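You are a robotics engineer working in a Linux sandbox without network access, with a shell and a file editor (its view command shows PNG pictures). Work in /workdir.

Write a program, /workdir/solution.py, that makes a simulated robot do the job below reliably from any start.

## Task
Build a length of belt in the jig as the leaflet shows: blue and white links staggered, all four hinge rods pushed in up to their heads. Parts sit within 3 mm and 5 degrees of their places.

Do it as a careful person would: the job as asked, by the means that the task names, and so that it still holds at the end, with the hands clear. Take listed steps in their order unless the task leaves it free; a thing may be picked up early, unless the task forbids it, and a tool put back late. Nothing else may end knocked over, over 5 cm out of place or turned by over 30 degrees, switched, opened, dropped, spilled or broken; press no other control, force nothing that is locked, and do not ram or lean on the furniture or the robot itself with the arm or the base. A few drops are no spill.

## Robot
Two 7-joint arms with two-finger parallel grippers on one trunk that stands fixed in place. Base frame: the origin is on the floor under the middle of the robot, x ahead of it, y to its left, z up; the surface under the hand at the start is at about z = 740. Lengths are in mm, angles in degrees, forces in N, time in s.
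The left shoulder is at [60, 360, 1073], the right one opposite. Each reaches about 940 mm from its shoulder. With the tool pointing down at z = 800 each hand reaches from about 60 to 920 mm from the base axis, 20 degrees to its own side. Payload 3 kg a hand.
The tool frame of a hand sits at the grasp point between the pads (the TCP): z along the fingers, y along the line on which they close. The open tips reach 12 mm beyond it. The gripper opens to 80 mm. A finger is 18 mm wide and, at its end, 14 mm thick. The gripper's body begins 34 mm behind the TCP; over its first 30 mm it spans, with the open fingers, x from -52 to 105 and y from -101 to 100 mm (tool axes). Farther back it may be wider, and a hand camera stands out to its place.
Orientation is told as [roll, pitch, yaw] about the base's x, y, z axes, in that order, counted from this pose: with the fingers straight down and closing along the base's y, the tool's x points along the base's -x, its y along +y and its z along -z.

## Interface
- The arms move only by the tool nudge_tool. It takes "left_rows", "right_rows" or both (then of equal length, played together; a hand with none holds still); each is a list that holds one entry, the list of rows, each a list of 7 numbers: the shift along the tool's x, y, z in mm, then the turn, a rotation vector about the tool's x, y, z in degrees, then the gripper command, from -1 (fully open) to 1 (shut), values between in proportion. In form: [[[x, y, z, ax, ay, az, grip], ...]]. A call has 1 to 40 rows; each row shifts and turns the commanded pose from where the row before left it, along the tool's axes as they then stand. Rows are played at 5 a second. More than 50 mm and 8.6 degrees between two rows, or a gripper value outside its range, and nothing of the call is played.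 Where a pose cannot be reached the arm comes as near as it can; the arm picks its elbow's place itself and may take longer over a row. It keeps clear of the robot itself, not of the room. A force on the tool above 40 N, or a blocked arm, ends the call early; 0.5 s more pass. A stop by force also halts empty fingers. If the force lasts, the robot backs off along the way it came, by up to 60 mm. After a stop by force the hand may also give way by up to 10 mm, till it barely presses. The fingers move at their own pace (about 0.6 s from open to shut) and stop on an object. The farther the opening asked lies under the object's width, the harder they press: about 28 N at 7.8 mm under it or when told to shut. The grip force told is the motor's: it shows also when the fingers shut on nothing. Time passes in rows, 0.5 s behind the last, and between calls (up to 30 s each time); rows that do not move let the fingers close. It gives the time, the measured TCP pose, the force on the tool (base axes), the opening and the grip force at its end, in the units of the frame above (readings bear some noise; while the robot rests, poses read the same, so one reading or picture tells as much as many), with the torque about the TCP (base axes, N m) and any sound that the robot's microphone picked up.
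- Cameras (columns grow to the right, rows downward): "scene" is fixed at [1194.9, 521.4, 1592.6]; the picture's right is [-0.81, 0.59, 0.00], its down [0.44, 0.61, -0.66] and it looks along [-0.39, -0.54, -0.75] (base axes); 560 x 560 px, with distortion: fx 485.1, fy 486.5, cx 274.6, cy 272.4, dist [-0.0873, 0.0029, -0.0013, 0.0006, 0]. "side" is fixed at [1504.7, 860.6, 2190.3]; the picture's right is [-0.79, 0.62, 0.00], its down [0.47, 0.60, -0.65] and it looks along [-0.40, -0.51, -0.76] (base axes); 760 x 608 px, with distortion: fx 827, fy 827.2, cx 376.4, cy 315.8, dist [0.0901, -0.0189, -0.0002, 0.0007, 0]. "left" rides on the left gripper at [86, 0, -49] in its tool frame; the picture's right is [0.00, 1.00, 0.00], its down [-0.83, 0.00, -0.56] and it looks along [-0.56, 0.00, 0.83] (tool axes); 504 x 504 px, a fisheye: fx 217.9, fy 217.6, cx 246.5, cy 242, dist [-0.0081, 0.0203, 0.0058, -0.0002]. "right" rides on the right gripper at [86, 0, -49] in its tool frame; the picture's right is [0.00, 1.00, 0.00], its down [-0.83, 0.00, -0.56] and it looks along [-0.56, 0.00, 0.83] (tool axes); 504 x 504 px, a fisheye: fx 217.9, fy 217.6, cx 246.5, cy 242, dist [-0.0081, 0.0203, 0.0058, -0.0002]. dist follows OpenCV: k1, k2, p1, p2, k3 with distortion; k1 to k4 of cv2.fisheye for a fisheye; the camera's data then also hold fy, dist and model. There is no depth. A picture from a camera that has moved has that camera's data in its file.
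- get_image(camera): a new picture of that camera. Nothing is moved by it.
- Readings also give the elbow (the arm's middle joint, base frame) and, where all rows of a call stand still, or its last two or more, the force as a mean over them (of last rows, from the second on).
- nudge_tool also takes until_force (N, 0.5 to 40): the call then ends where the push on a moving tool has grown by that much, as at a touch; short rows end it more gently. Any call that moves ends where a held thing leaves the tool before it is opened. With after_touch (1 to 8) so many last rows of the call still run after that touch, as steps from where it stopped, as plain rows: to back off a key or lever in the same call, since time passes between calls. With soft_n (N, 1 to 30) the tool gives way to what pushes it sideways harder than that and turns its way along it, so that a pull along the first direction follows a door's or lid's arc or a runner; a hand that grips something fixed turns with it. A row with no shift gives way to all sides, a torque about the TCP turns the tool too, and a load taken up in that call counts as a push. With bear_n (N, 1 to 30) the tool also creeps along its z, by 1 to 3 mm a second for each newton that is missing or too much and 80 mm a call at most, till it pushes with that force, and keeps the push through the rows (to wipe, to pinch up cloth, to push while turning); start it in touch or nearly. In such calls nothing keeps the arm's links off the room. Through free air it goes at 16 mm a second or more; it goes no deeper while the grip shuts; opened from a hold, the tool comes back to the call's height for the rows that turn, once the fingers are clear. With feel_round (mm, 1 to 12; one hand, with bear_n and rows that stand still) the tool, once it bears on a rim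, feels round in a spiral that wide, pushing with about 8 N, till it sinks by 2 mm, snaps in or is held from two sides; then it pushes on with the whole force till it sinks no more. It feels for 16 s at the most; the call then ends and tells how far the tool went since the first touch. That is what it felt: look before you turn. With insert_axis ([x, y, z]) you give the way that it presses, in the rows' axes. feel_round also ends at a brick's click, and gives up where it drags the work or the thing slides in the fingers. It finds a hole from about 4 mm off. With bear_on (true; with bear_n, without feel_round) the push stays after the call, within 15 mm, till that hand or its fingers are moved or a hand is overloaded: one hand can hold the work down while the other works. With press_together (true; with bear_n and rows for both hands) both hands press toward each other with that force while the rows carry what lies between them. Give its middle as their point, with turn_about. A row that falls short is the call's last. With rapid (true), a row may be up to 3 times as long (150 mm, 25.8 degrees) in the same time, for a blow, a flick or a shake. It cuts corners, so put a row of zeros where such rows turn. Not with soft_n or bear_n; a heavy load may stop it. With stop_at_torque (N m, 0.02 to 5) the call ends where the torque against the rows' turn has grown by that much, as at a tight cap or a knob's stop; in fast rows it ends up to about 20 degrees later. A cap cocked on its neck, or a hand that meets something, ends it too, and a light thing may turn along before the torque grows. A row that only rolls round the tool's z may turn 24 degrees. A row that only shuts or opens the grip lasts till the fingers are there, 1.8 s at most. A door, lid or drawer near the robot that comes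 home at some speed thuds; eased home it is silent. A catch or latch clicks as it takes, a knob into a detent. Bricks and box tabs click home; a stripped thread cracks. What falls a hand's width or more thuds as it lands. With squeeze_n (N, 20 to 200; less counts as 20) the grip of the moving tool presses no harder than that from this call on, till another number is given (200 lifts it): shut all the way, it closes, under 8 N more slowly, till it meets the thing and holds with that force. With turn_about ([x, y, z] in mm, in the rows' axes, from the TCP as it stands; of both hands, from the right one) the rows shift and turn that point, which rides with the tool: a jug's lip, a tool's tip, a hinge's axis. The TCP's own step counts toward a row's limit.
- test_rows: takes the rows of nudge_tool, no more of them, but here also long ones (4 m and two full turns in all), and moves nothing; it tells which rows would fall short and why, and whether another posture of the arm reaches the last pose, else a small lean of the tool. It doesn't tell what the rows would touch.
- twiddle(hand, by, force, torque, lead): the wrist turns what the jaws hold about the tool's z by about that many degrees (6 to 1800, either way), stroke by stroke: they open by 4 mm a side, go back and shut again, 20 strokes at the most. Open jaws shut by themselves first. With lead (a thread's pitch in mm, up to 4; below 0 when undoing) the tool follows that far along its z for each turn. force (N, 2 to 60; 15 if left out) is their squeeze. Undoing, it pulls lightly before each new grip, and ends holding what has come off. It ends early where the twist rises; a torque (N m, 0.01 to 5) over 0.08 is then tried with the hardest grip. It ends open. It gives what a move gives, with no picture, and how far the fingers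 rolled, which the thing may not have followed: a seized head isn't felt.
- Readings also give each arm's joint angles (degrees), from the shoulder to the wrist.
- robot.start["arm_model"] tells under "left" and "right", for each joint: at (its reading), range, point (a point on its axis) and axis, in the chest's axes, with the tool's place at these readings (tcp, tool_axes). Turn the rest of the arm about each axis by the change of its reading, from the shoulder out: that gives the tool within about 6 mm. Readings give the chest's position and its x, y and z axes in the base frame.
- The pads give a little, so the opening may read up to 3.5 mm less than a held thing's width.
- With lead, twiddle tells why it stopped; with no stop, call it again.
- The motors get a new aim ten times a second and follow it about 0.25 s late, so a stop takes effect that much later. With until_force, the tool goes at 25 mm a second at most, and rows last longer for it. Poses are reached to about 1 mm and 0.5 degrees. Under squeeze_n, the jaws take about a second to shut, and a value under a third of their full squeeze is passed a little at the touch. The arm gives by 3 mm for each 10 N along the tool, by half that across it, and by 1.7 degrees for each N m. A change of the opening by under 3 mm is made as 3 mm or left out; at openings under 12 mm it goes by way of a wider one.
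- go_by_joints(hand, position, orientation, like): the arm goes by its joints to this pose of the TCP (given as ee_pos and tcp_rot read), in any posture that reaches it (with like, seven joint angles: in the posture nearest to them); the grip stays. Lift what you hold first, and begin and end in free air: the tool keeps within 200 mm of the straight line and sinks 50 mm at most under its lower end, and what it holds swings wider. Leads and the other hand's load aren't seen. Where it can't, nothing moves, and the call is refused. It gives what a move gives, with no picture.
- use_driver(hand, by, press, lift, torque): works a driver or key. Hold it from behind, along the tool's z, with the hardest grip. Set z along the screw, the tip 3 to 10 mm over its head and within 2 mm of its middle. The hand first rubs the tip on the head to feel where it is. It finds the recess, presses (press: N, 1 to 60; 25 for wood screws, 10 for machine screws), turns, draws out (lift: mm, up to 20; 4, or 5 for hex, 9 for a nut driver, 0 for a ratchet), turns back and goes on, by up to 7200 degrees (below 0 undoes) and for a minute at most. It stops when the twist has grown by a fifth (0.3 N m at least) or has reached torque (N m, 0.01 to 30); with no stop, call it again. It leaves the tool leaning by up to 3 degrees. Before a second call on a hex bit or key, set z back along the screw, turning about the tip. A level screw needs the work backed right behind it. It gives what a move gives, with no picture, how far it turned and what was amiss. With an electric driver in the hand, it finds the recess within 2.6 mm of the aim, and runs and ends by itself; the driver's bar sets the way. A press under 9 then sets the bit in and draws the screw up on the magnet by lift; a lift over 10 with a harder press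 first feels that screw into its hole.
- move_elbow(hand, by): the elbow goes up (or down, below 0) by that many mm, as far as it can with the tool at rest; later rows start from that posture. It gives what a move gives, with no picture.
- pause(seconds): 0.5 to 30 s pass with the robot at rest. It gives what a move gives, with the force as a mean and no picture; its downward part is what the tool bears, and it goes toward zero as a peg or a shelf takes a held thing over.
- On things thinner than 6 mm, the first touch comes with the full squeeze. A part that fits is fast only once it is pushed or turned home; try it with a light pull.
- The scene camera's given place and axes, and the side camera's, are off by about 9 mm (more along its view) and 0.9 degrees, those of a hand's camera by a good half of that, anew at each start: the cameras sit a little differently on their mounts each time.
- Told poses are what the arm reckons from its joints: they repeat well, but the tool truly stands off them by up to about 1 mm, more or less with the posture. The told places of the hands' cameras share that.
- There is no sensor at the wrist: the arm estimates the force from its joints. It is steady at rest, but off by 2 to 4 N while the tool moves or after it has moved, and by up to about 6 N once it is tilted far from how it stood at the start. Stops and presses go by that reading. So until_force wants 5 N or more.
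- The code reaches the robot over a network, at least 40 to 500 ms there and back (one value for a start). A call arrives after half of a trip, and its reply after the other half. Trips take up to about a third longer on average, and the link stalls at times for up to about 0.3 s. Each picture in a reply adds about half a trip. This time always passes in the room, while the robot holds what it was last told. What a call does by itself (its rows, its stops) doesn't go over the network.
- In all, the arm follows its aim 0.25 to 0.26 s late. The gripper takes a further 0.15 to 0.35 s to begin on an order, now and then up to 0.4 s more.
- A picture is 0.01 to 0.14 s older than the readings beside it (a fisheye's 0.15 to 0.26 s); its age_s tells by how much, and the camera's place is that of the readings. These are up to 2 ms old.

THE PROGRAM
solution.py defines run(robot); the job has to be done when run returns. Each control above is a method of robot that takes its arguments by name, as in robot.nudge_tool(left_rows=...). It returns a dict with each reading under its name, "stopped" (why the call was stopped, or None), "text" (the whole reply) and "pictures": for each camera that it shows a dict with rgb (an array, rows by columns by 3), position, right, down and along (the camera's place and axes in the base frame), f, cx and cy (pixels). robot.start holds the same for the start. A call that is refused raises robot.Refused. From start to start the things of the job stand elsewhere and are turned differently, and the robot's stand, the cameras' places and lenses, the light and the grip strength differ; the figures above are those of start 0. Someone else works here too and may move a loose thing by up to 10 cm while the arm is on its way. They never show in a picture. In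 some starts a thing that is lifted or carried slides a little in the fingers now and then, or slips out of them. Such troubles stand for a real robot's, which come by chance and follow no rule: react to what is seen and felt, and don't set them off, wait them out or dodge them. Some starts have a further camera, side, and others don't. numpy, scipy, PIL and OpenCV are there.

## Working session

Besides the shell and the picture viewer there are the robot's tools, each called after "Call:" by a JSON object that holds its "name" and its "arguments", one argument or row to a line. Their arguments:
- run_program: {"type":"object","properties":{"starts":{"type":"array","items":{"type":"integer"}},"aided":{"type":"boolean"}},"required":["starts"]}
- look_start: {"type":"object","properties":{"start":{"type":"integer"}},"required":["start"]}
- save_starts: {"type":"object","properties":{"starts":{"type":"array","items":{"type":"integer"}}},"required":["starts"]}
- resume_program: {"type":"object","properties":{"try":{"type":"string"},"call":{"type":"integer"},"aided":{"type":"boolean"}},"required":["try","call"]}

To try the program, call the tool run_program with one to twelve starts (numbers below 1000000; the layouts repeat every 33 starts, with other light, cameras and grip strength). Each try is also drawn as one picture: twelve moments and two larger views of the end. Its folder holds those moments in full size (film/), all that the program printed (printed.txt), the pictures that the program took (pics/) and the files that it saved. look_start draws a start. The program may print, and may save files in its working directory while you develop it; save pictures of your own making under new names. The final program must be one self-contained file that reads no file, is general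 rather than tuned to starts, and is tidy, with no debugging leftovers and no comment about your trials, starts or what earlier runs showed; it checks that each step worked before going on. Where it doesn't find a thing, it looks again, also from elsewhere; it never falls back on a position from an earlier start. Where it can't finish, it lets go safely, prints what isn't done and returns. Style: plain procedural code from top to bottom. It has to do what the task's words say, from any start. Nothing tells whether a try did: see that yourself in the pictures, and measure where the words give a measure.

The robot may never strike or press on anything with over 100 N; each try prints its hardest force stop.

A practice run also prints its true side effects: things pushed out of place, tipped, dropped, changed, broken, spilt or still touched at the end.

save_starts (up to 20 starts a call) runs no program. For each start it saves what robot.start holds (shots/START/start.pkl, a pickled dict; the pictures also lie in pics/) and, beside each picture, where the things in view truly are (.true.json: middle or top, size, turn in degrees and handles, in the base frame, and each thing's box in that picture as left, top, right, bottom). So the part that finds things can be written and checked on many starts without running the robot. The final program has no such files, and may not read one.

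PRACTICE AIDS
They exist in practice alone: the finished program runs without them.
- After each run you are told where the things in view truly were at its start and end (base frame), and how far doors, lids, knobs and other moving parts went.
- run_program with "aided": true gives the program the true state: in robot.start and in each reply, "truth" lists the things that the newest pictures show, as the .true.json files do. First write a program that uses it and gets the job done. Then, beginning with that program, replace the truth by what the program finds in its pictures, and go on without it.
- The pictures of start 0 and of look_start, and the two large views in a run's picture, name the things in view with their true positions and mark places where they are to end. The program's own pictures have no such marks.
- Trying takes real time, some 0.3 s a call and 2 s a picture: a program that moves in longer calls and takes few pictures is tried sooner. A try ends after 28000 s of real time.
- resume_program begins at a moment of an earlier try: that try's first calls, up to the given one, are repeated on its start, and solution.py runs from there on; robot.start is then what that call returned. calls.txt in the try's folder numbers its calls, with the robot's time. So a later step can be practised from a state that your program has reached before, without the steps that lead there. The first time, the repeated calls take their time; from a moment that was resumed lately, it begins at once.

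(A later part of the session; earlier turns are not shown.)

```bash
cd /workdir/dev; ls; cat p3_robot.py
```

```text
bak10
bak11
bak12
bak13
bak5
bak6
bak7
bak8
bak9
base.py
build.py
ed.py
f196_0.png
f196_diff.png
f196_hand.png
fit.py
geo.py
h_again.py
h_again2.py
h_drag.py
h_droop.py
h_drop.py
h_flip.py
h_lean.py
h_move.py
h_over.py
h_res.py
h_res141.py
h_stop.py
h_sweep.py
layouts.pkl
mkres.py
mkset.py
mkset2.py
mont.py
off.py
p1_vision.py
p2_arm.py
p3_robot.py
p4_task.py
p9_debug.py
probe_rest.py
qset.pkl
rodset.pkl
rodset.py
rodview.py
rset.pkl
s193.png
s193b.png
s205.png
show.py
t_141.py
t_305.py
t_568.py
t_awk.py
t_blue.py
t_cal.py
t_dbg.py
t_end.py
t_f2.py
t_f3.py
t_f4.py
t_f5.py
t_f6.py
t_fal.py
t_far.py
t_feat.py
t_find.py
t_flip.py
t_fp.py
t_gbj.py
t_grip.py
t_hem.py
t_hem2.py
t_ik.py
t_j.py
t_kin.py
t_leaf.py
t_lean.py
t_ly2.py
t_lying.py
t_map.py
t_mock.py
t_ov.py
t_ov2.py
t_ov3.py
t_ov4.py
t_ov5.py
t_over.py
t_p2.py
t_p3.py
t_p4.py
t_plan.py
t_prof.py
t_push.py
t_q.py
t_r.py
t_r2.py
t_r3.py
t_reach.py
t_rod.py
t_sweep.py
t_sweep2.py
t_sweep3.py
t_sweep4.py
t_sweep5.py
t_top.py
t_tr.py
t_wh.py
t_x.py


# ---------------------------------------------------------------- moving the hands

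LOW_THINGS = np.array([[0, 0, 1, -TABLE - 28]])     # a part may lie anywhere on the bench
TALL_THINGS = np.array([[0, 0, 1, -TABLE - 270]])   # and the leaflet may stand anywhere, till it is found
DROOP = 40.0                                        # a carried rod's tip may sink so far; it must not drag the rest


def measured(cell, hand):
    pose = frame(cell.reading[hand + "_ee_pos"])
    pose[:3, :3] = Rotation.from_euler("xyz", cell.reading[hand + "_tcp_rot"], degrees=True).as_matrix()
    return pose @ DOWN


def apart(a, b):
    """The distance between two poses; a degree counts as a millimetre."""
    return max(norm(a[:3, 3] - b[:3, 3]), norm(turn_of(inv(a) @ b)))


def play(cell, hand, poses, still=2, **limits):
    """Takes the hand through the poses, one a row; tells whether nothing stopped it."""
    poses = np.array([cell.aim[hand], *poses])
    rows = [[*step[:3, 3], *turn_of(step)] for step in inv(poses[:-1]) @ poses[1:]] + [[0] * 6] * still
    rows = [[float(value) for value in row] + [1 - cell.opening[hand] / 40] for row in rows]
    for first in range(0, len(rows), 40):
        cell.reading = cell.robot.nudge_tool(**{hand + "_rows": [rows[first:first + 40]]}, **limits)
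        if cell.reading["stopped"] or "out of reach" in cell.reading["text"]:  #DBG
            log(cell, hand, "STOP", (cell.reading["stopped"] or "out of reach")[:70], measured(cell, hand)[:3, 3], poses[-1][:3, 3], cell.reading[hand + "_wrist_force"])  #DBG
        if cell.reading["stopped"]:
            cell.aim[hand] = measured(cell, hand)
            return False
    fell_short = "out of reach" in cell.reading["text"] and apart(poses[-1], measured(cell, hand)) > 3
    cell.aim[hand] = measured(cell, hand) if fell_short else poses[-1]
    return True


def line(cell, hand, goal, step):
    change = inv(cell.aim[hand]) @ goal
    shift, turn = change[:3, 3], turn_of(change)
    count = int(max(norm(shift) / step, norm(turn) / min(step, 6))) + 1
    return [cell.aim[hand] @ frame(shift * k / count, turn * k / count) for k in range(1, count + 1)]


def move(cell, hand, goal, step=15, still=2):
    return play(cell, hand, line(cell, hand, goal, step), still)


def rise(cell, hand, height):
    return move(cell, hand, raised(cell.aim[hand], height), 8, 0)


def creep(cell, hand, goal, force=8, step=3):
    """A slow, straight move that ends at a touch; gives the distance that is left."""
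    play(cell, hand, line(cell, hand, goal, step), 1, until_force=force)
    return norm(goal[:3, 3] - measured(cell, hand)[:3, 3])


def settle(cell, hand, goal, tolerance=0.3):
    """Brings the measured pose onto the goal, against the friction of the joints; tells whether it came close."""
    going = move(cell, hand, goal)
    for repeat in range(5):
        error = inv(measured(cell, hand)) @ goal
        if not (going and tolerance < apart(error, frame()) < 8):
            break
        going = move(cell, hand, cell.aim[hand] @ frame(0.8 * error[:3, 3], 0.8 * turn_of(error)), still=1)
    log(cell, hand, "settled", repeat, measured(cell, hand)[:3, 3] - goal[:3, 3], turn_of(measured(cell, hand) @ inv(goal)), "aim", cell.aim[hand][:3, 3] - goal[:3, 3])  #DBG
    close = going and apart(measured(cell, hand), goal) < 1.5
    cell.aim[hand] = goal if close else measured(cell, hand)
    return close


def set_fingers(cell, hand, opening):
    """Opens or shuts the fingers; gives the opening that they come to."""
    cell.opening[hand] = opening
    play(cell, hand, [], 4)
    return cell.reading[hand + "_opening"]


def holding(cell, hand):
    return cell.opening[hand] == 0 and cell.reading[hand + "_opening"] > 2.5


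def fixtures(cell):
    """What stays where it is: the jig, the leaflet, the belt so far, the rods in it and the rod rest."""
    belt = [(LINK_PLACES[k][0], cell.jig @ flat(*LINK_PLACES[k][1:], 0)) for k in cell.laid]
    rods = [("rod", cell.jig @ flat(ROD_HOME + gap, y, 7)) for y, gap in cell.gaps.items()]
    return [("jig", cell.jig), ("leaflet", cell.leaflet)] + belt + rods + cell.rests


def obstacles(cell, but=None):
    if cell.leaflet is None:
        return [TALL_THINGS]
    return solids_of(fixtures(cell) + [(part.kind, part.pose) for part in cell.loose if part is not but])


def follow(cell, hand, poses, angles, solids, carried):
    """Goes along a route by the joints, in strides as long as are clear; tells whether nothing stopped it."""
    here = 0
    while here < len(poses) - 1:
        for there in range(min(here + 16, len(poses) - 1), here, -1):
            stride = np.linspace(angles[here], angles[there], 3 * (there - here))
            if lift_needed(hand, stride, solids, carried).max() < 2:
                break
        turns = Rotation.from_matrix((poses[there] @ DOWN)[:3, :3]).as_euler("xyz", degrees=True)
        try:
            cell.reading = cell.robot.go_by_joints(hand=hand, position=poses[there, :3, 3].tolist(),
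                                                   orientation=turns.tolist(), like=angles[there].tolist())
            cell.aim[hand] = measured(cell, hand) if cell.reading["stopped"] else poses[there]
            log(cell, hand, "  stride", here, there, len(poses) - 1, measured(cell, hand)[:3, 3] - poses[there, :3, 3], np.array(cell.reading[hand + "_joint angles"]) - angles[there], ("STOP " + cell.reading["stopped"][:70]) if cell.reading["stopped"] else "")  #DBG
        except cell.robot.Refused:
            import sys; log(cell, hand, "  REFUSED", here, there, poses[there, :3, 3], angles[there], str(sys.exc_info()[1])[:160])  #DBG
            if abs(angles[there] - ARMS[hand].limits).min() < 1:        # rows would swing the elbow about
                return False
            play(cell, hand, [*line(cell, hand, poses[here], 15), *poses[here + 1:there + 1]], 0)
        if cell.reading["stopped"]:
            return False
        here = there
    return True


def travel(cell, hand, goal, work=(), part=None):
    """Brings the hand to the goal, or as low over it as is clear; tells whether nothing stopped it.

    The other hand makes way, and the elbow is set for the poses of the work with the part.
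    """
    other = HANDS[hand == "left"]
    if apart(goal, parking(hand)) > 1:
        park(cell, other)
    half, held = cell.opening[hand] / 2 + 17, part if holding(cell, hand) else None
    carried = [box(-10, 10, -half, half, -10, 12)] + ([place(inv(held.grip), UNDERSIDES[held.kind])] if held else [])
    solids = obstacles(cell, held) + [LOW_THINGS]
    swing = min(SWINGS, key=lambda swing: effort(hand, work or [goal], obstacles(cell)[:2], [swing]).max())
    ends = np.array([cell.reading[hand + "_joint angles"], joints_for(hand, goal[None], swing)[0][0]])
    lift = max(lift_needed(hand, ends, solids, carried)[1], 0)
    for berth in (16, 8, 0):
        if lift_needed(hand, ends, widened(solids, berth)[:2], carried).max() < 50:
            break
    solids = widened(solids, berth)
    if held and held.kind == "rod":
        solids += solids_of([(kind, raised(pose, DROOP)) for kind, pose in cell.rests])
    poses, angles = route(hand, station(hand, cell.aim[hand], ends[0]), station(hand, goal, ends[1]), solids, carried)
    log(cell, hand, "travel", goal[:3, 3], yaw_of(goal), "rows", len(poses), "top", poses[:, 2, 3].max(), "swing", swing, "lift", lift, "berth", berth)  #DBG
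    return (move(cell, hand, poses[0], 12, 0) and follow(cell, hand, poses, angles, solids, carried)
            and move(cell, hand, raised(goal, min(lift, poses[-1, 2, 3] - goal[2, 3]))))


def parking(hand):
    return tool_at(430, 500 * SIDE[hand], TABLE + 330, -15 * SIDE[hand])


def park(cell, hand):
    for repeat in range(3):
        if apart(cell.aim[hand], parking(hand)) > 20:
            travel(cell, hand, parking(hand))


# ---------------------------------------------------------------- looking

OVERVIEWS = [(500, 290, 0), (770, 230, 0), (420, 180, -100), (640, 450, 0), (700, 170, -130), (400, 480, 60)]


def camera_pose(picture):
    pose = frame(picture["position"])
    pose[:3, :3] = Rotation.from_matrix(np.array([picture[key] for key in ("right", "down", "along")]).T).as_matrix()
    return pose


def view_of(cell, hand, picture):
    tool = measured(cell, hand)
    return dict(picture, image=picture["rgb"].astype(np.float32), hand=hand, tool=tool, eye=tool @ cell.mount[hand],
                gripper=gripper_planes(cell.reading[hand + "_opening"]), fields={})


def look(cell, hand):
    return view_of(cell, hand, cell.robot.get_image(camera=hand)["pictures"][hand])


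def vantage(cell, hand, point, height, twist):
    """A pose within reach from which the hand's camera sees the point from about this height."""
    yaw, towards = heading_of(hand, point) + SIDE[hand] * twist, np.r_[unit((shoulder_of(hand) - point)[:2]), 0]
    choices = list(itertools.product((0, 20, -20, 40, -40), (0, 15), (0, 25, 50, 80, 120, 180), (0, 50, 120, 200)))
    poses = np.array([tool_at(*(point + back * towards + (0, 0, up)), yaw + turn, pitch)
                      for turn, pitch, back, up in choices]) @ frame((0.65 * height - 86, 0, 49 - height))
    angles, misses = joints_for(hand, poses, 0)
    costs = np.minimum(strain(hand, angles, misses), 500) + misses + abs(np.array(choices)) @ (0.5, 0.5, 0.6, 1)
    costs += 4 * np.maximum(lift_needed(hand, angles, obstacles(cell), [box(-10, 10, -57, 57, 0, 12)]) + 30, 0)
    return poses[costs.argmin()]


def look_at(cell, hand, point, height, twist=-40):
    cell.opening[hand] = 80
    travel(cell, hand, vantage(cell, hand, point, height, twist))
    return look(cell, hand)


def overview(cell, hand, x, y, yaw):
    """A picture from high over the bench, where nothing is in the hand's way."""
    cell.opening[hand] = 80
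    travel(cell, hand, tool_at(x, SIDE[hand] * y, TABLE + 325, SIDE[hand] * yaw))
    return look(cell, hand)


def screens(cell, but=None):
    """The fixed things that may hide a part."""
    return [(kind, pose) for kind, pose in fixtures(cell) if kind in SHAPES and (but is None or apart(pose, but) > 10)]


def jig_in(cell, view, others=()):
    """The jig's pose as this picture shows it, if it shows enough of it; else its known pose."""
    others = screens(cell, cell.jig) + list(others)
    pose, quality = max((fit([view], "jig", raised(cell.jig, height), (2, 2, 1.5, 0.2, 0.2, 0.4), others)
                         for height in (0, -1.5, 1.5)), key=lambda entry: entry[1])
    mark(cell, view, "jig", pose)  #DBG
    log(cell, view["hand"], "  jig", (inv(cell.jig) @ pose)[:3, 3], turn_of(inv(cell.jig) @ pose), quality)  #DBG
    return pose if quality > 0.4 else cell.jig


def calibrate(cell, views, doubt):
    """Finds how the cameras sit on the hands and where the jig is, from pictures of the jig."""
    sightings, others, freedom = [], [("leaflet", cell.leaflet)], (5, 5, 5, 1, 1, 2)
    for view in views:
        pose, quality = max((best_fit([view], "jig", [raised(cell.jig, height)], 1.5 * doubt, others, freedom)
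                             for height in np.linspace(-doubt, doubt, 9)), key=lambda entry: entry[1])
        pose, quality = fit([view], "jig", pose, freedom, others)
        log(cell, view["hand"], "sighting", pose[:3, 3], quality)  #DBG
        if quality > 0.4 and in_sight(view, place(pose, SHAPES["jig"]["points"]), others).mean() > 0.6:
            sightings.append((view, inv(view["eye"]) @ pose))

    def unpack(values):
        mounts = {hand: cell.told_mount[hand] @ frame(*change)
                  for hand, change in zip(HANDS, values[:12].reshape(2, 2, 3))}
        return mounts, flat(values[12], values[13], TABLE + JIG_HEIGHT, values[14])

    def errors(values):
        mounts, jig = unpack(values)
        terms = [values[:12] / np.tile((5, 5, 5, 0.5, 0.5, 0.5), 2)]
        for view, seen in sightings:
            miss, far = inv(jig) @ view["tool"] @ mounts[view["hand"]] @ seen, (norm(seen[:3, 3]) / 300) ** 2
            terms += [miss[:3, 3] / (0.4 + 0.5 * far), turn_of(miss) / (0.12 + 0.12 * far)]
        return np.concatenate(terms)

    solution = least_squares(errors, np.r_[np.zeros(12), cell.jig[:2, 3], yaw_of(cell.jig)], loss="soft_l1")
    cell.mount, cell.jig = unpack(solution.x)
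    log(cell, "", "calibrated", solution.x, "rms", np.sqrt(np.mean(solution.fun[12:] ** 2)))  #DBG
    for view in views:
        view["eye"] = view["tool"] @ cell.mount[view["hand"]]


def sighted(kind, pose, score=0.0):
    """A loose part; it also counts the tries to pick it up."""
    return SimpleNamespace(kind=kind, pose=pose, score=score, misses=0)


def core_of(part):
    return place(part.pose, [(-x, 0, 0) for x in range(0, 160, 10)] if part.kind == "rod" else
                 [(x, 0, 7) for x in np.linspace(-1, 1, 7) * (12.5 * CELLS[part.kind] - 15)])[:, :2]


def plausible(cell, part):
    """Whether a find may be real: it lies on the bench or on the jig, and not in the room of a known part."""
    off_jig, off_leaflet = (room_at([solid], (*part.pose[:2, 3], TABLE + 3)) > 3 for solid in obstacles(cell)[:2])
    return off_leaflet and off_jig == (part.pose[2, 3] < TABLE + 25) and all(
        norm(core_of(part)[:, None] - core_of(known), axis=2).min() > (14 if "rod" in (part.kind, known.kind) else 32)
        for known in cell.loose)


def lacking(cell):
    """The kinds of part of which fewer are known than are still needed."""
    needed = [kind for k, (kind, _, _) in enumerate(LINK_PLACES) if k not in cell.laid]
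    needed += ["rod" for y in HINGES if y not in cell.gaps]
    known = [needed_as(part.kind) for part in cell.loose]
    return [kind for kind in ("blue", "rod", "white") if known.count(kind) < needed.count(kind)]


def take_stock(cell, views):
    """Adds the lacking parts that these pictures show on the bench to those that are known."""
    for kind in lacking(cell):
        finds, others = [], screens(cell)
        for view in views:
            found = find_rods(view, others) if kind == "rod" else find_links(view, kind, TABLE, others)
            finds += [(quality - norm(pose[:3, 3] - view["eye"][:3, 3]) / 2000, pose) for pose, quality in found]
        for score, pose in sorted(finds, key=lambda find: -find[0]):
            part = sighted(kind, pose, score)
            doubted = any(other.kind == kind and apart(other.pose, pose) < 10 for other in cell.doubted)
            if kind in lacking(cell) and not doubted and plausible(cell, part):
                cell.loose.append(part)
                log(cell, "", "found", kind, pose[:3, 3], yaw_of(pose), score)  #DBG


def survey(cell, overviews=OVERVIEWS):
    """Looks over the bench, from one place after another, till no part is lacking."""
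    for first, hand in itertools.product(range(0, len(overviews), 2), HANDS):
        for x, y, yaw in overviews[first:first + 2]:
            if lacking(cell):
                take_stock(cell, [overview(cell, hand, x, y, yaw)])


def get_bearings(cell):
    """Finds the jig and the leaflet, calibrates the cameras and finds the parts; tells whether the jig was found."""
    views = [view_of(cell, hand, cell.reading["pictures"][hand]) for hand in HANDS]
    for first in range(0, len(OVERVIEWS), 2):
        views += [overview(cell, hand, *spot) for hand in HANDS for spot in OVERVIEWS[first:first + 2]]
        jig, quality = find_jig(views)
        if quality > 0.4:
            break
    else:
        return False
    cell.jig = flat(*jig[:2, 3], TABLE + JIG_HEIGHT, yaw_of(jig))
    cell.leaflet = find_leaflet(views, cell.jig)
    log(cell, "", "jig", jig[:3, 3], yaw_of(jig), quality, "leaflet", cell.leaflet[:3, 3], yaw_of(cell.leaflet))  #DBG
    close = [look_at(cell, hand, cell.jig[:3, 3], 150, twist) for hand in HANDS[::-1] for twist in (60, -40, -140)]
    for doubt in (16, 4):
        calibrate(cell, views + close, doubt)
    cell.leaflet = find_leaflet(views, cell.jig)
    log(cell, "", "leaflet", cell.leaflet[:3, 3], yaw_of(cell.leaflet))  #DBG
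    take_stock(cell, views[2:] + close[1::3])
    survey(cell, OVERVIEWS[2:])
    cell.rests = [("rest", part.pose) for part in cell.loose if part.kind == "rod" and on_rest(part.pose)]
    return True
```

```bash
cd /workdir/dev; cat p4_task.py
```

```text
# ---------------------------------------------------------------- handling the parts

# What the fingers read on a link's rib, across an overturned link and on a rod's head.
GRIP_WIDTHS = {"blue": (3.5, 9), "white": (3.5, 9), "white on end": (3.5, 9), "white leaning": (3.5, 9),
               "white on back": (45, 52), "white on rib": (45, 52), "blue on back": (25, 53), "blue on rib": (25, 53),
               "rod": (9, 13.5)}


def forget(cell, part):
    cell.loose = [other for other in cell.loose if other is not part]


def surroundings(cell, but=None):
    return screens(cell) + [(part.kind, part.pose) for part in cell.loose if part is not but]


def look_about(cell, hand, wanted, middle):
    """Looks for a lacking part near this point, from three sides unless it is plain to see; it may lie on others."""
    views, finds, others = [], [], surroundings(cell)
    freedoms, least = (ROLLING, 2) if wanted == "rod" else (LEVEL, 1)       # one picture doesn't tell a rod's height
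    for twist in (-40, -130, 50):
        if len(views) < least or not any(part.score > 0.72 for part in finds):
            views.append(look_at(cell, hand, np.r_[middle[:2], TABLE + 15], 190, twist))
            finds += [sighted(kind, pose) for kind, pose in find_lying(views[-1], wanted, others)]
            finds = [sighted(part.kind, *fit(views, part.kind, part.pose, freedoms, others))
                     for part in finds if plausible(cell, part)]
            log(cell, hand, "  about", *[f"{part.kind}{part.pose[:3, 3].round()}{part.score:.2f}" for part in finds])  #DBG
    if not any(part.score > 0.6 for part in finds):
        solids = [place(pose, corners) for kind, pose in others if kind != "leaflet"
                  for corners in SHAPES[kind]["solids"]]
        ground = relief(solids + [place(pose, BOUNDS["rest"]) for _, pose in cell.rests])
        finds.append(sighted(wanted, *find_fallen(views, wanted, middle, ground, others)))
    part = max(finds, key=lambda part: part.score)
    FALLEN.append(dict(views=[view["number"] for view in views], kind=wanted, middle=middle, others=others, rests=cell.rests, call=len(CALLS), found=(part.pose, part.score)))  #DBG
    log(cell, hand, "FALLEN", part.kind, part.score, *([] if part.pose is None else [part.pose[:3, 3], yaw_of(part.pose), tilt_of(part.pose)]))  #DBG
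    if part.score > 0.5:
        cell.loose.append(part)


def find_again(cell, hand, part):
    """Looks for a part that is not where it was: nearby, then all over the bench."""
    log(cell, hand, "FIND AGAIN", part.kind, part.pose[:3, 3])  #DBG
    forget(cell, part)
    look_about(cell, hand, needed_as(part.kind), place(part.pose, BOUNDS[part.kind].mean(0)))
    survey(cell)


def close_fit(cell, view, part):
    """The pose of a loose part in a close picture, and the quality of the fit."""
    others, rod = surroundings(cell, part), part.kind == "rod"
    poses = [part.pose @ flat(0, 0, 0, turn) for turn in (0, -4, 4, -8, 8)]
    if rod:
        poses += [pose @ flat(8 - ROD_TIP, 0, 0, 180) for pose in poses]
    radius = 12 if rod else 6 if part.pose[2, 3] > TABLE + 3 else 28
    level = best_fit([view], part.kind, poses, radius, others, ROLLING if rod else LEVEL)
    aslant = fit([view], part.kind, level[0], TUMBLING if rod else LOOSE, others)
    mark(cell, view, part.kind, (aslant if level[1] < min(0.55, aslant[1] - 0.1) else level)[0])  #DBG
    log(cell, view["hand"], "close", part.kind, level[0][:3, 3], yaw_of(level[0]), "moved", apart(level[0], part.pose), level[1], "aslant", (inv(level[0]) @ aslant[0])[:3, 3], turn_of(inv(level[0]) @ aslant[0]), aslant[1])  #DBG
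    return aslant if level[1] < min(0.55, aslant[1] - 0.1) else level


def let_go(cell, hand, opening=None):
    """Opens the fingers, unless told otherwise just enough to free what they hold, and lifts the hand."""
    set_fingers(cell, hand, opening or max(cell.reading[hand + "_opening"] + 10, 22))
    rise(cell, hand, 45)


def pick_up(cell, part, plan):
    """Looks at the part from just above it and grips it; tells whether the hand holds it."""
    hand = plan.hand
    cell.opening[hand] = max(plan.opening, 44)
    part.misses += 1
    if not travel(cell, hand, raised(plan.start @ plan.grip, 45), [plan.start @ plan.grip], part):
        return False
    pose, quality = close_fit(cell, look(cell, hand), part)
    if quality < 0.5 or part.misses > 4:
        cell.doubted.append(part)
        find_again(cell, hand, part)
        return False
    start, shifted, part.pose = pose @ inv(part.pose) @ plan.start, apart(pose, part.pose), pose
    if shifted > 10:
        return False
    cell.opening[hand] = plan.opening
    settle(cell, hand, start @ flat(0, 0, 35 if part.kind in OVERTURNED else 19) @ plan.grip, 0.7)
    left = creep(cell, hand, start @ plan.grip)
    log(cell, hand, "down", left, measured(cell, hand)[:3, 3] - (start @ plan.grip)[:3, 3])  #DBG
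    if left < 3.5 and GRIP_WIDTHS[part.kind][0] < set_fingers(cell, hand, 0) < GRIP_WIDTHS[part.kind][1]:
        log(cell, hand, "gripped", cell.reading[hand + "_opening"], cell.reading[hand + "_grasp_force"], cell.reading[hand + "_wrist_force"])  #DBG
        part.grip, part.misses = plan.hold, 0
        return True
    log(cell, hand, "MISSED", cell.reading[hand + "_opening"])  #DBG
    MISSED.append(start @ plan.grip)
    let_go(cell, hand, plan.opening)
    return False


def carry(cell, hand, part, goal, work):
    """Carries the held part to the goal, or as low over it as is clear; tells whether it got there."""
    for repeat in range(3):
        if holding(cell, hand):
            if travel(cell, hand, goal @ part.grip, [pose @ part.grip for pose in work], part):
                return holding(cell, hand)
            set_fingers(cell, hand, 0)
    return False


def see_in_hand(cell, view, part):
    """Measures how the part sits in the fingers, for it may have slid; tells whether it is seen there."""
    pose = view["tool"] @ inv(part.grip)
    if part.kind == "rod":
        view = dict(view, gripper=gripper_planes(18))
        poses = [tipped_as_seen(view, pose @ flat(0, 0, up)) for up in (0, -3, -6, 3)]
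        near = fit([view], "rod", poses[0], (1, 1, 1, 0.01, 0.01, 0.7))
        far = near if near[1] > 0.45 else best_fit([view], "rod", poses, 9, (), (2, 1, 2, 0.01, 0.01, 0.7), 4)
    else:
        poses = [pose @ frame((0, 0, rib), (0, tip, 0)) @ flat(0, 0, -21)
                 for rib in (21, 17) for tip in range(-24, 25, 4)]
        near = fit([view], part.kind, pose, (3, 1.5, 2, 1.5, 3, 1.5))
        far = near if near[1] > 0.6 else best_fit([view], part.kind, poses, 14, (), LOOSE, 5)
    found, quality = far if far[1] > near[1] + 0.1 else near
    if part.kind == "rod":
        found = tipped_as_seen(view, found)
    mark(cell, view, part.kind, found)  #DBG
    log(cell, view["hand"], "in hand", part.kind, (inv(pose) @ found)[:3, 3], turn_of(inv(pose) @ found), near[1], far[1])  #DBG
    if quality < (0.25 if part.kind == "rod" else 0.35):        # glare may hide much of a rod's shaft
        return False
    part.grip = inv(found) @ view["tool"]
    return holding(cell, view["hand"])


def set_down(cell, hand, part, spot):
    """Sets the held part down on this spot; where it has tipped or got elsewhere, it is looked for."""
    upright = part.kind not in OVERTURNED
    if carry(cell, hand, part, raised(spot, 36), [spot]):
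        if upright:
            see_in_hand(cell, look(cell, hand), part)
        settle(cell, hand, raised(spot, 12) @ part.grip, 1)
    if holding(cell, hand):
        creep(cell, hand, raised(cell.aim[hand], (spot @ part.grip)[2, 3] - 1 - cell.aim[hand][2, 3]))
    part.pose = measured(cell, hand) @ inv(part.grip)
    placed = upright and holding(cell, hand) and apart(part.pose, spot) < 4
    log(cell, hand, "set down" if placed else "LOST", part.kind, part.pose[:3, 3], place(inv(cell.jig), part.pose[:3, 3]))  #DBG
    let_go(cell, hand, None if upright else RIGHTING[part.kind][3])
    if placed:
        part.pose = spot
    else:
        find_again(cell, hand, part)


# ---------------------------------------------------------------- the links

def lay_link(cell, hand, part, end):
    """Lowers the held link into the jig, steering by the link and the jig in one picture; tells whether it is in."""
    if not carry(cell, hand, part, raised(end, 36), [end]):
        return False
    blocked = 0
    for attempt in range(7):
        view = look(cell, hand)
        if blocked == 2 or not see_in_hand(cell, view, part):
            break
        jig = jig_in(cell, view, [(part.kind, view["tool"] @ inv(part.grip))])
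        goal = jig @ inv(cell.jig) @ end @ part.grip
        off = apart(view["tool"], raised(goal, 18))
        if off > 6:
            move(cell, hand, raised(goal, max(view["tool"][2, 3] - goal[2, 3], 18)), still=0)
            if creep(cell, hand, raised(goal, 18), 12, 5) > 5:
                break
        if settle(cell, hand, raised(goal, 18)) and off < 2:
            creep(cell, hand, raised(goal, -0.3), 7, 2)
            log(cell, hand, "lowered", measured(cell, hand)[:3, 3] - goal[:3, 3], cell.reading[hand + "_wrist_force"])  #DBG
            if holding(cell, hand) and measured(cell, hand)[2, 3] - goal[2, 3] < 2:
                cell.opening[hand] = 16
                move(cell, hand, raised(cell.aim[hand], 0.9), still=4)      # so that the fingers don't drag the link
                rise(cell, hand, 45)
                return True
            blocked += 1
            move(cell, hand, raised(goal, 18), 5)
    return False


def seated(cell, view, jig, k):
    """Whether the picture shows a link lying properly in place k."""
    kind, x, y = LINK_PLACES[k]
    goal = jig @ flat(x, y, 0)
    pose, quality = fit([view], kind, goal, (2, 2, 2, 2, 2, 2), screens(cell, goal))
    error = inv(goal) @ pose
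    mark(cell, view, kind, pose)  #DBG
    log(cell, view["hand"], "SEAT", k, error[:3, 3], turn_of(error), quality)  #DBG
    return quality > 0.45 and norm(error[:3, 3]) < 2.8 and norm(turn_of(error)) < 4


def check_links(cell, hand, places, twists):
    """Looks at laid links from one side after another; one that is not seen in its place counts as loose again."""
    for twist in twists:
        if places:
            middle = place(cell.jig, [(*LINK_PLACES[k][1:], 14) for k in places]).mean(0)
            view = look_at(cell, hand, middle, 130, twist) if twist else look(cell, hand)
            jig = jig_in(cell, view)
            places = [k for k in places if not seated(cell, view, jig, k)]
    for k in places:
        cell.laid.remove(k)
        kind, x, y = LINK_PLACES[k]
        find_again(cell, hand, sighted(kind, cell.jig @ flat(x, y, 0)))


def check_belt(cell):
    """Looks whether the laid links that no rod holds yet are still in their places."""
    free = [k for k in cell.laid if all(abs(LINK_PLACES[k][2] - y) > PITCH for y in cell.gaps)]
    check_links(cell, cell.last_hand, free, (-40, -130, 50))


def push_link(cell, link, plan, grip):
    """Lowers the comb beside the link and makes the planned stroke."""
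    hand = plan.hand
    look(cell, hand)  #DBG
    if creep(cell, hand, plan.stroke[0] @ grip) < 5:
        look(cell, hand)  #DBG
        play(cell, hand, plan.stroke @ grip, 1, until_force=10)
        log(cell, hand, "  swept", measured(cell, hand)[:3, 3] - (plan.stroke[-1] @ grip)[:3, 3])  #DBG
        look(cell, hand)  #DBG
        link.pose = frame((plan.end - link.pose)[:3, 3] * (1, 1, 0)) @ link.pose
    rise(cell, hand, 45)


def sweep(cell, link, plan):
    """One go at sweeping a link that no grip reaches to a better spot; then it is looked for."""
    hand, comb = plan.hand, plan.part
    log(cell, hand, "PLAN SWEEP", link.kind, link.pose[:3, 3], "cost", plan.cost, *([comb.kind, comb.pose[:3, 3]] if comb else []), "to", plan.end[:3, 3], turn_of(plan.grip @ DOWN))  #DBG
    if comb is None:
        cell.opening[hand] = 0
        if travel(cell, hand, raised(plan.stroke[0], 45) @ plan.grip, list(plan.stroke @ plan.grip)):
            push_link(cell, link, plan, plan.grip)
    elif pick_up(cell, comb, plan):
        if carry(cell, hand, comb, raised(plan.stroke[0], 36), plan.stroke):
            see_in_hand(cell, look(cell, hand), comb)
            push_link(cell, link, plan, comb.grip)
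        set_down(cell, hand, comb, plan.start)
    cell.sweeps += 1
    find_again(cell, hand, link)


def choose_link(cell, k):
    """The link to handle next and its plan; one that lies awkwardly is first brought to a better spot."""
    kind, x, y = LINK_PLACES[k]
    links = [part for part in cell.loose if part.kind in CELLS]
    fallen = [part for part in links if part.pose[2, 3] > TABLE + 3][:1]
    goal, solids = cell.jig @ flat(x, y, 0), obstacles(cell, *fallen)
    for part in fallen or links:
        astray = part.kind in OVERTURNED or (fallen and part.kind != kind)
        if astray or plan_transfers([part.pose], part.pose, solids)[0].cost > 140:
            plan = plan_fetch(part.kind, part.pose, cell.jig, cell.jig, obstacles(cell, part))
            if plan.cost == np.inf and not fallen and cell.sweeps < 8:
                plan = plan_sweep(part, cell.loose, obstacles(cell, part))
            if plan.cost < np.inf:
                return part, plan
    links = [part for part in fallen or links if part.kind == kind]
    *plans, ideal = plan_transfers([part.pose for part in links] + [goal], goal, solids)
    ranks = [plan.cost + 5 * part.misses - 20 * part.score for part, plan in zip(links, plans)]
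    for part, plan in ((links[n], plans[n]) for n in np.argsort(ranks)):
        if plan.cost > ideal.cost + 50:
            plan = cheapest([plan, plan_fetch(kind, part.pose, goal, cell.jig, obstacles(cell, part))])
        if plan.cost < np.inf:
            return part, plan
    return None, None


def lay_next_link(cell):
    """One go at the first empty place; tells whether there was a link to try."""
    k = min(set(range(len(LINK_PLACES))) - set(cell.laid))
    part, plan = choose_link(cell, k)
    if part is None:
        return False
    hand = cell.last_hand = plan.hand
    if hasattr(plan, "stroke"):
        sweep(cell, part, plan)
        return True
    log(cell, hand, "PLAN", k, part.kind, part.pose[:3, 3], "cost", plan.cost, turn_of(plan.grip @ DOWN), plan.grip[0, 3], "to", plan.end[:3, 3])  #DBG
    if not pick_up(cell, part, plan):
        return True
    if plan.end[2, 3] < TABLE + JIG_HEIGHT / 2:
        set_down(cell, hand, part, plan.end)
    elif lay_link(cell, hand, part, plan.end):
        forget(cell, part)
        cell.laid.append(k)
        check_links(cell, hand, [k], (None, -40, -130))
    else:
        blocked, solids, link = holding(cell, hand), obstacles(cell, part), measured(cell, hand) @ inv(part.grip)
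        spots = free_spots(part.kind, link, plan.end, cell.jig, solids)
        set_down(cell, hand, part, best_spot(hand, measured(cell, hand), part.grip, spots, solids)[0])
        if blocked:
            check_belt(cell)
            for kind in lacking(cell):
                look_about(cell, hand, kind, plan.end[:3, 3])
    return True


# ---------------------------------------------------------------- the rods

# Where a rod's tip butts against a knuckle, the rod is tried again, turned by these angles about its head.
PECKS = [(0, 0), (0, 0), (-1, 0), (1, 0), (0, 1), (0, -1), (-1, 1), (-1, -1), (1, 1), (1, -1), (-2, 0), (2, 0)]


def tip_hidden(view, part):
    """Whether the held rod droops so far that the camera looks straight along it and its head may hide its tip."""
    log(SimpleNamespace(reading=dict(clock=0)), view["hand"], "eye over rod", place(part.grip @ inv(view["tool"]), view["eye"][:3, 3]))  #DBG
    return place(part.grip @ inv(view["tool"]), view["eye"][:3, 3])[2] < 15


def level_rod(cell, hand, part, hinge, taken):
    """Turns a drooping rod back to how it was taken, by leaning the hand while the rod's tip rests on the bench."""
    start = raised(hinge @ flat(ROD_TIP + 18, 0, 0), 7)
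    dip = np.degrees(np.arcsin((start[2, 3] - TABLE - 3) / (ROD_TIP * start[2, 2])))
    part.grip = taken
    move(cell, hand, frame((start @ taken - cell.aim[hand])[:3, 3]) @ cell.aim[hand], 6, 0)
    creep(cell, hand, start @ frame(turn=(0, -dip, 0)) @ taken, 12, 2)
    log(cell, hand, "LEVELLED", dip, turn_of(inv(start) @ measured(cell, hand) @ inv(taken)), cell.reading[hand + "_wrist_force"], cell.reading[hand + "_opening"])  #DBG
    move(cell, hand, start @ taken, 4)


def line_up(cell, hand, part, hinge, taken):
    """Sets the held rod on the hinge line, its tip just before the belt; gives that line as the camera sees it."""
    levelled = False
    for repeat in range(6):
        view = look(cell, hand)
        found = see_in_hand(cell, view, part)
        if holding(cell, hand) and not levelled and (not found or tip_hidden(view, part)):
            level_rod(cell, hand, part, hinge, taken)
            levelled = True
            continue
        if not found:
            return None
        seen = jig_in(cell, view) @ inv(cell.jig) @ hinge
        tip = place(inv(seen) @ view["tool"] @ inv(part.grip), (-ROD_TIP, 0, 0))
        log(cell, hand, "tip", tip)  #DBG
        if tip[0] > 8:
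            move(cell, hand, seen @ flat(ROD_TIP + tip[0], 0, 0) @ part.grip, still=0)
        settle(cell, hand, seen @ flat(ROD_TIP, 0, 0) @ part.grip, 0.4)
        if norm(tip) < 2:
            break
    return seen


def inside_belt(view, part):
    """Whether the far half of the held rod is out of sight, as it is in the hinge but not on top of the belt."""
    return shaft_seen(view, view["tool"] @ inv(part.grip), [flat(x, 0, 0) for x in range(-150, -110, 4)]).mean() < 0


def thread_rod(cell, hand, part, hinge):
    """Feeds the held rod more than half-way into the hinge; gives how far it then sticks out, or None."""
    if not carry(cell, hand, part, hinge @ flat(ROD_TIP + 18, 0, 0), along(hinge, THREADING)):
        return None
    gap, seen, taken = ROD_TIP, hinge, part.grip
    for peck in PECKS:
        if gap == ROD_TIP:
            seen = line_up(cell, hand, part, hinge, taken)
        if seen is None or not holding(cell, hand):
            break
        grip = frame(turn=(0, *peck)) @ part.grip
        settle(cell, hand, seen @ flat(gap, 0, 0) @ grip, 0.4)
        gap = LET_GO + creep(cell, hand, seen @ flat(LET_GO, 0, 0) @ grip, 9, 2.5)
        log(cell, hand, "threading", peck, gap, (inv(seen) @ measured(cell, hand) @ inv(grip))[:3, 3], cell.reading[hand + "_wrist_force"])  #DBG
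        far_enough = gap < LET_GO + 20 and holding(cell, hand)
        if far_enough and inside_belt(look(cell, hand), part):
            return gap
        log(cell, hand, "NOT IN", far_enough)  #DBG
        gap = ROD_TIP if far_enough or gap > ROD_TIP - 20 else gap + 12
        move(cell, hand, seen @ flat(gap, 0, 0) @ grip, 4)
    if holding(cell, hand) and gap < ROD_TIP:
        move(cell, hand, seen @ flat(ROD_TIP, 0, 0) @ part.grip, 5)
    return None


def measure_rod(cell, hand, y):
    """Looks how far the rod at this hinge sticks out, and notes it; tells whether there is one."""
    head = place(cell.jig, (ROD_HOME + cell.gaps.pop(y, 60), y, 7))
    for twist in (None, -40, -130, 50):
        view = look_at(cell, hand, head, 120, twist) if twist else look(cell, hand)
        hinge = jig_in(cell, view) @ flat(ROD_HOME, y, 7)
        poses = [hinge @ frame((gap, 0, -sag * (gap + 50) / 57), (0, sag, 0))
                 for gap in np.arange(-4, ROD_TIP - 15, 3) for sag in (0, 1.5)[:1 + (gap > 40)]]
        pose, quality = best_fit([view], "rod", poses, 1, screens(cell), (5, 1, 1, 0.01, 0.5, 0.5), 5)
        mark(cell, view, "rod", pose)  #DBG
        log(cell, hand, "ROD GAP", y, (inv(hinge) @ pose)[:3, 3], quality)  #DBG
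        if quality > 0.45:
            cell.gaps[y] = (inv(hinge) @ pose)[0, 3]
            return True
    return False


def start_rod(cell, y):
    """One go at putting a rod into this hinge, a fallen one first; tells whether there was a rod to try."""
    hinge, rods = cell.jig @ flat(ROD_HOME, y, 7), [part for part in cell.loose if part.kind == "rod"]
    plan = cheapest(plan_rod([rod], hinge, obstacles(cell, rod)) for rod in rods if not on_rest(rod.pose))
    if plan.cost == np.inf:
        plan = plan_rod(rods, hinge, obstacles(cell))
    if plan.cost == np.inf:
        return False
    hand, part, cell.last_hand = plan.hand, plan.part, plan.hand
    log(cell, hand, "PLAN ROD", y, part.pose[:3, 3], plan.cost, "roll", turn_of(inv(hinge) @ plan.end)[0], turn_of(HALF_TURN @ plan.grip @ DOWN))  #DBG
    if not pick_up(cell, part, plan):
        return True
    gap = thread_rod(cell, hand, part, plan.end)
    if gap is None and holding(cell, hand):
        set_down(cell, hand, part, part.pose)
        return True
    part.pose = measured(cell, hand) @ inv(part.grip)
    forget(cell, part)
    set_fingers(cell, hand, 24)
    if gap is None:
        rise(cell, hand, 45)
        if not (abs(place(inv(hinge), part.pose[:3, 3]))[1:].max() < 5 and measure_rod(cell, hand, y)):
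            find_again(cell, hand, part)
    else:
        move(cell, hand, frame(25 * hinge[:3, 0]) @ cell.aim[hand], 8)
        cell.gaps[y] = gap
    return True


def push_rod(cell, y):
    """Pushes on the head of the rod in this hinge with the shut fingers; tells whether there was a way to try."""
    hinge, first, last = cell.jig @ flat(ROD_HOME, y, 7), cell.gaps[y] + 12, -2.5 - 2 * min(cell.strokes[y], 2)
    choices = list(itertools.product((5, 14, 22, 30), ROLLS, (180, 0)))
    plan = plan_stroke(hinge, first, last, head_push, choices, obstacles(cell), cell.last_hand)
    if plan.cost == np.inf:
        return False
    hand, behind, home = plan.hand, hinge @ flat(first, 0, 0) @ plan.grip, hinge @ flat(last, 0, 0) @ plan.grip
    cell.opening[hand], cell.last_hand = 0, hand
    if travel(cell, hand, behind, [behind, home]):
        settle(cell, hand, behind, 0.7)
        cell.gaps[y] = max(last + creep(cell, hand, home, 10 + 2 * cell.strokes[y], 2), 0)
        log(cell, hand, "pushed", (inv(hinge) @ measured(cell, hand) @ inv(plan.grip))[:3, 3], cell.reading[hand + "_wrist_force"])  #DBG
        move(cell, hand, frame(15 * hinge[:3, 0]) @ cell.aim[hand], 5, 0)
        rise(cell, hand, 45)
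    return True


def draw_rod_back(cell, y):
    """Draws a rod that has jammed back by its head, so that the links settle; tells whether there was a way to try."""
    hinge, first = cell.jig @ flat(ROD_HOME, y, 7), max(cell.gaps[y], 15)
    choices = list(itertools.product((8, 14, 22), ROLLS, [4]))
    plan = plan_stroke(hinge, first, max(LET_GO, first + 20), head_grip, choices, obstacles(cell), cell.last_hand)
    if plan.cost == np.inf:
        return False
    hand, (start, end) = plan.hand, (hinge @ flat(x, 0, 0) @ plan.grip for x in (first, max(LET_GO, first + 20)))
    cell.opening[hand], cell.last_hand = 24, hand
    if travel(cell, hand, raised(start, 25), [start, end]):
        if creep(cell, hand, start) < 3:
            set_fingers(cell, hand, 0)
            cell.gaps[y] += max(LET_GO - first, 20) - creep(cell, hand, end, 25)
            log(cell, hand, "DRAWN", cell.gaps[y], cell.reading[hand + "_opening"])  #DBG
        let_go(cell, hand, 24)
    return True


def finish_rod(cell, y):
    """One stroke on the rod in this hinge, then a look at it; tells whether there was a way to try."""
    jammed = cell.strokes[y] % 3 == 2 and cell.gaps[y] > 3
    if cell.strokes[y] == 7 or not (draw_rod_back(cell, y) if jammed else push_rod(cell, y)):
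        return False
    cell.strokes[y] += 1
    for other in HINGES if len(cell.gaps) == len(HINGES) else [y]:
        head = cell.jig @ flat(ROD_HOME + cell.gaps[other], other, 7)
        if not measure_rod(cell, cell.last_hand, other):
            find_again(cell, cell.last_hand, sighted("rod", head))
    return True


# ---------------------------------------------------------------- the job

def open_hinges(cell):
    return [y for y in HINGES if cell.gaps.get(y, ROD_TIP) > 1]


def try_next_step(cell):
    """One go at the first of the leaflet's steps that is not done; tells whether there was a way to try it."""
    y = open_hinges(cell)[0]
    if len(cell.laid) == len(LINK_PLACES) and y not in cell.gaps:
        check_belt(cell)
    if len(cell.laid) < len(LINK_PLACES):
        return lay_next_link(cell)
    return finish_rod(cell, y) if y in cell.gaps else start_rod(cell, y)


def build_belt(cell):
    """Works through the steps; one that didn't work comes up again, and when it is stuck it surveys the bench anew."""
    surveys = 0
    for attempt in range(60):
        if not open_hinges(cell) or surveys > 3:
            return
        if not try_next_step(cell):
            cell.loose, cell.doubted, surveys = [], [], surveys + 1
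            survey(cell)
            for kind in lacking(cell):
                look_about(cell, HANDS[surveys % 2], kind, cell.jig[:3, 3])


def stand_clear(cell):
    """Lowers and lets go of whatever a hand still holds, and parks both hands."""
    for hand in HANDS:
        if holding(cell, hand):
            creep(cell, hand, raised(cell.aim[hand], TABLE + 13 - cell.aim[hand][2, 3]))
            let_go(cell, hand)
    for hand in HANDS:
        park(cell, hand)


def run(robot):
    ARMS.update({hand: read_arm(robot.start, hand) for hand in HANDS})
    cell = SimpleNamespace(robot=robot, reading=robot.start, opening=dict.fromkeys(HANDS, 80), last_hand=HANDS[0],
                           jig=None, leaflet=None, rests=[], loose=[], doubted=[], laid=[], gaps={},
                           strokes=dict.fromkeys(HINGES, 0), sweeps=0)
    cell.aim = {hand: measured(cell, hand) for hand in HANDS}
    cell.told_mount = {hand: inv(cell.aim[hand]) @ camera_pose(robot.start["pictures"][hand]) for hand in HANDS}
    cell.mount = dict(cell.told_mount)
    try:
        if get_bearings(cell):
            build_belt(cell)
        else:
            print("Not done: the jig was not found.")
    except robot.Refused as refusal:
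        print("Given up, for the robot refused a move:", refusal)
    stand_clear(cell)
    for k, (kind, _, _) in enumerate(LINK_PLACES):
        if k not in cell.laid:
            print(f"Not done: the {kind} link of row {k // 2 + 1} is not in its place.")
    for y in open_hinges(cell):
        print(f"Not done: the rod behind row {HINGES.index(y) + 1} is not pushed home.")
```

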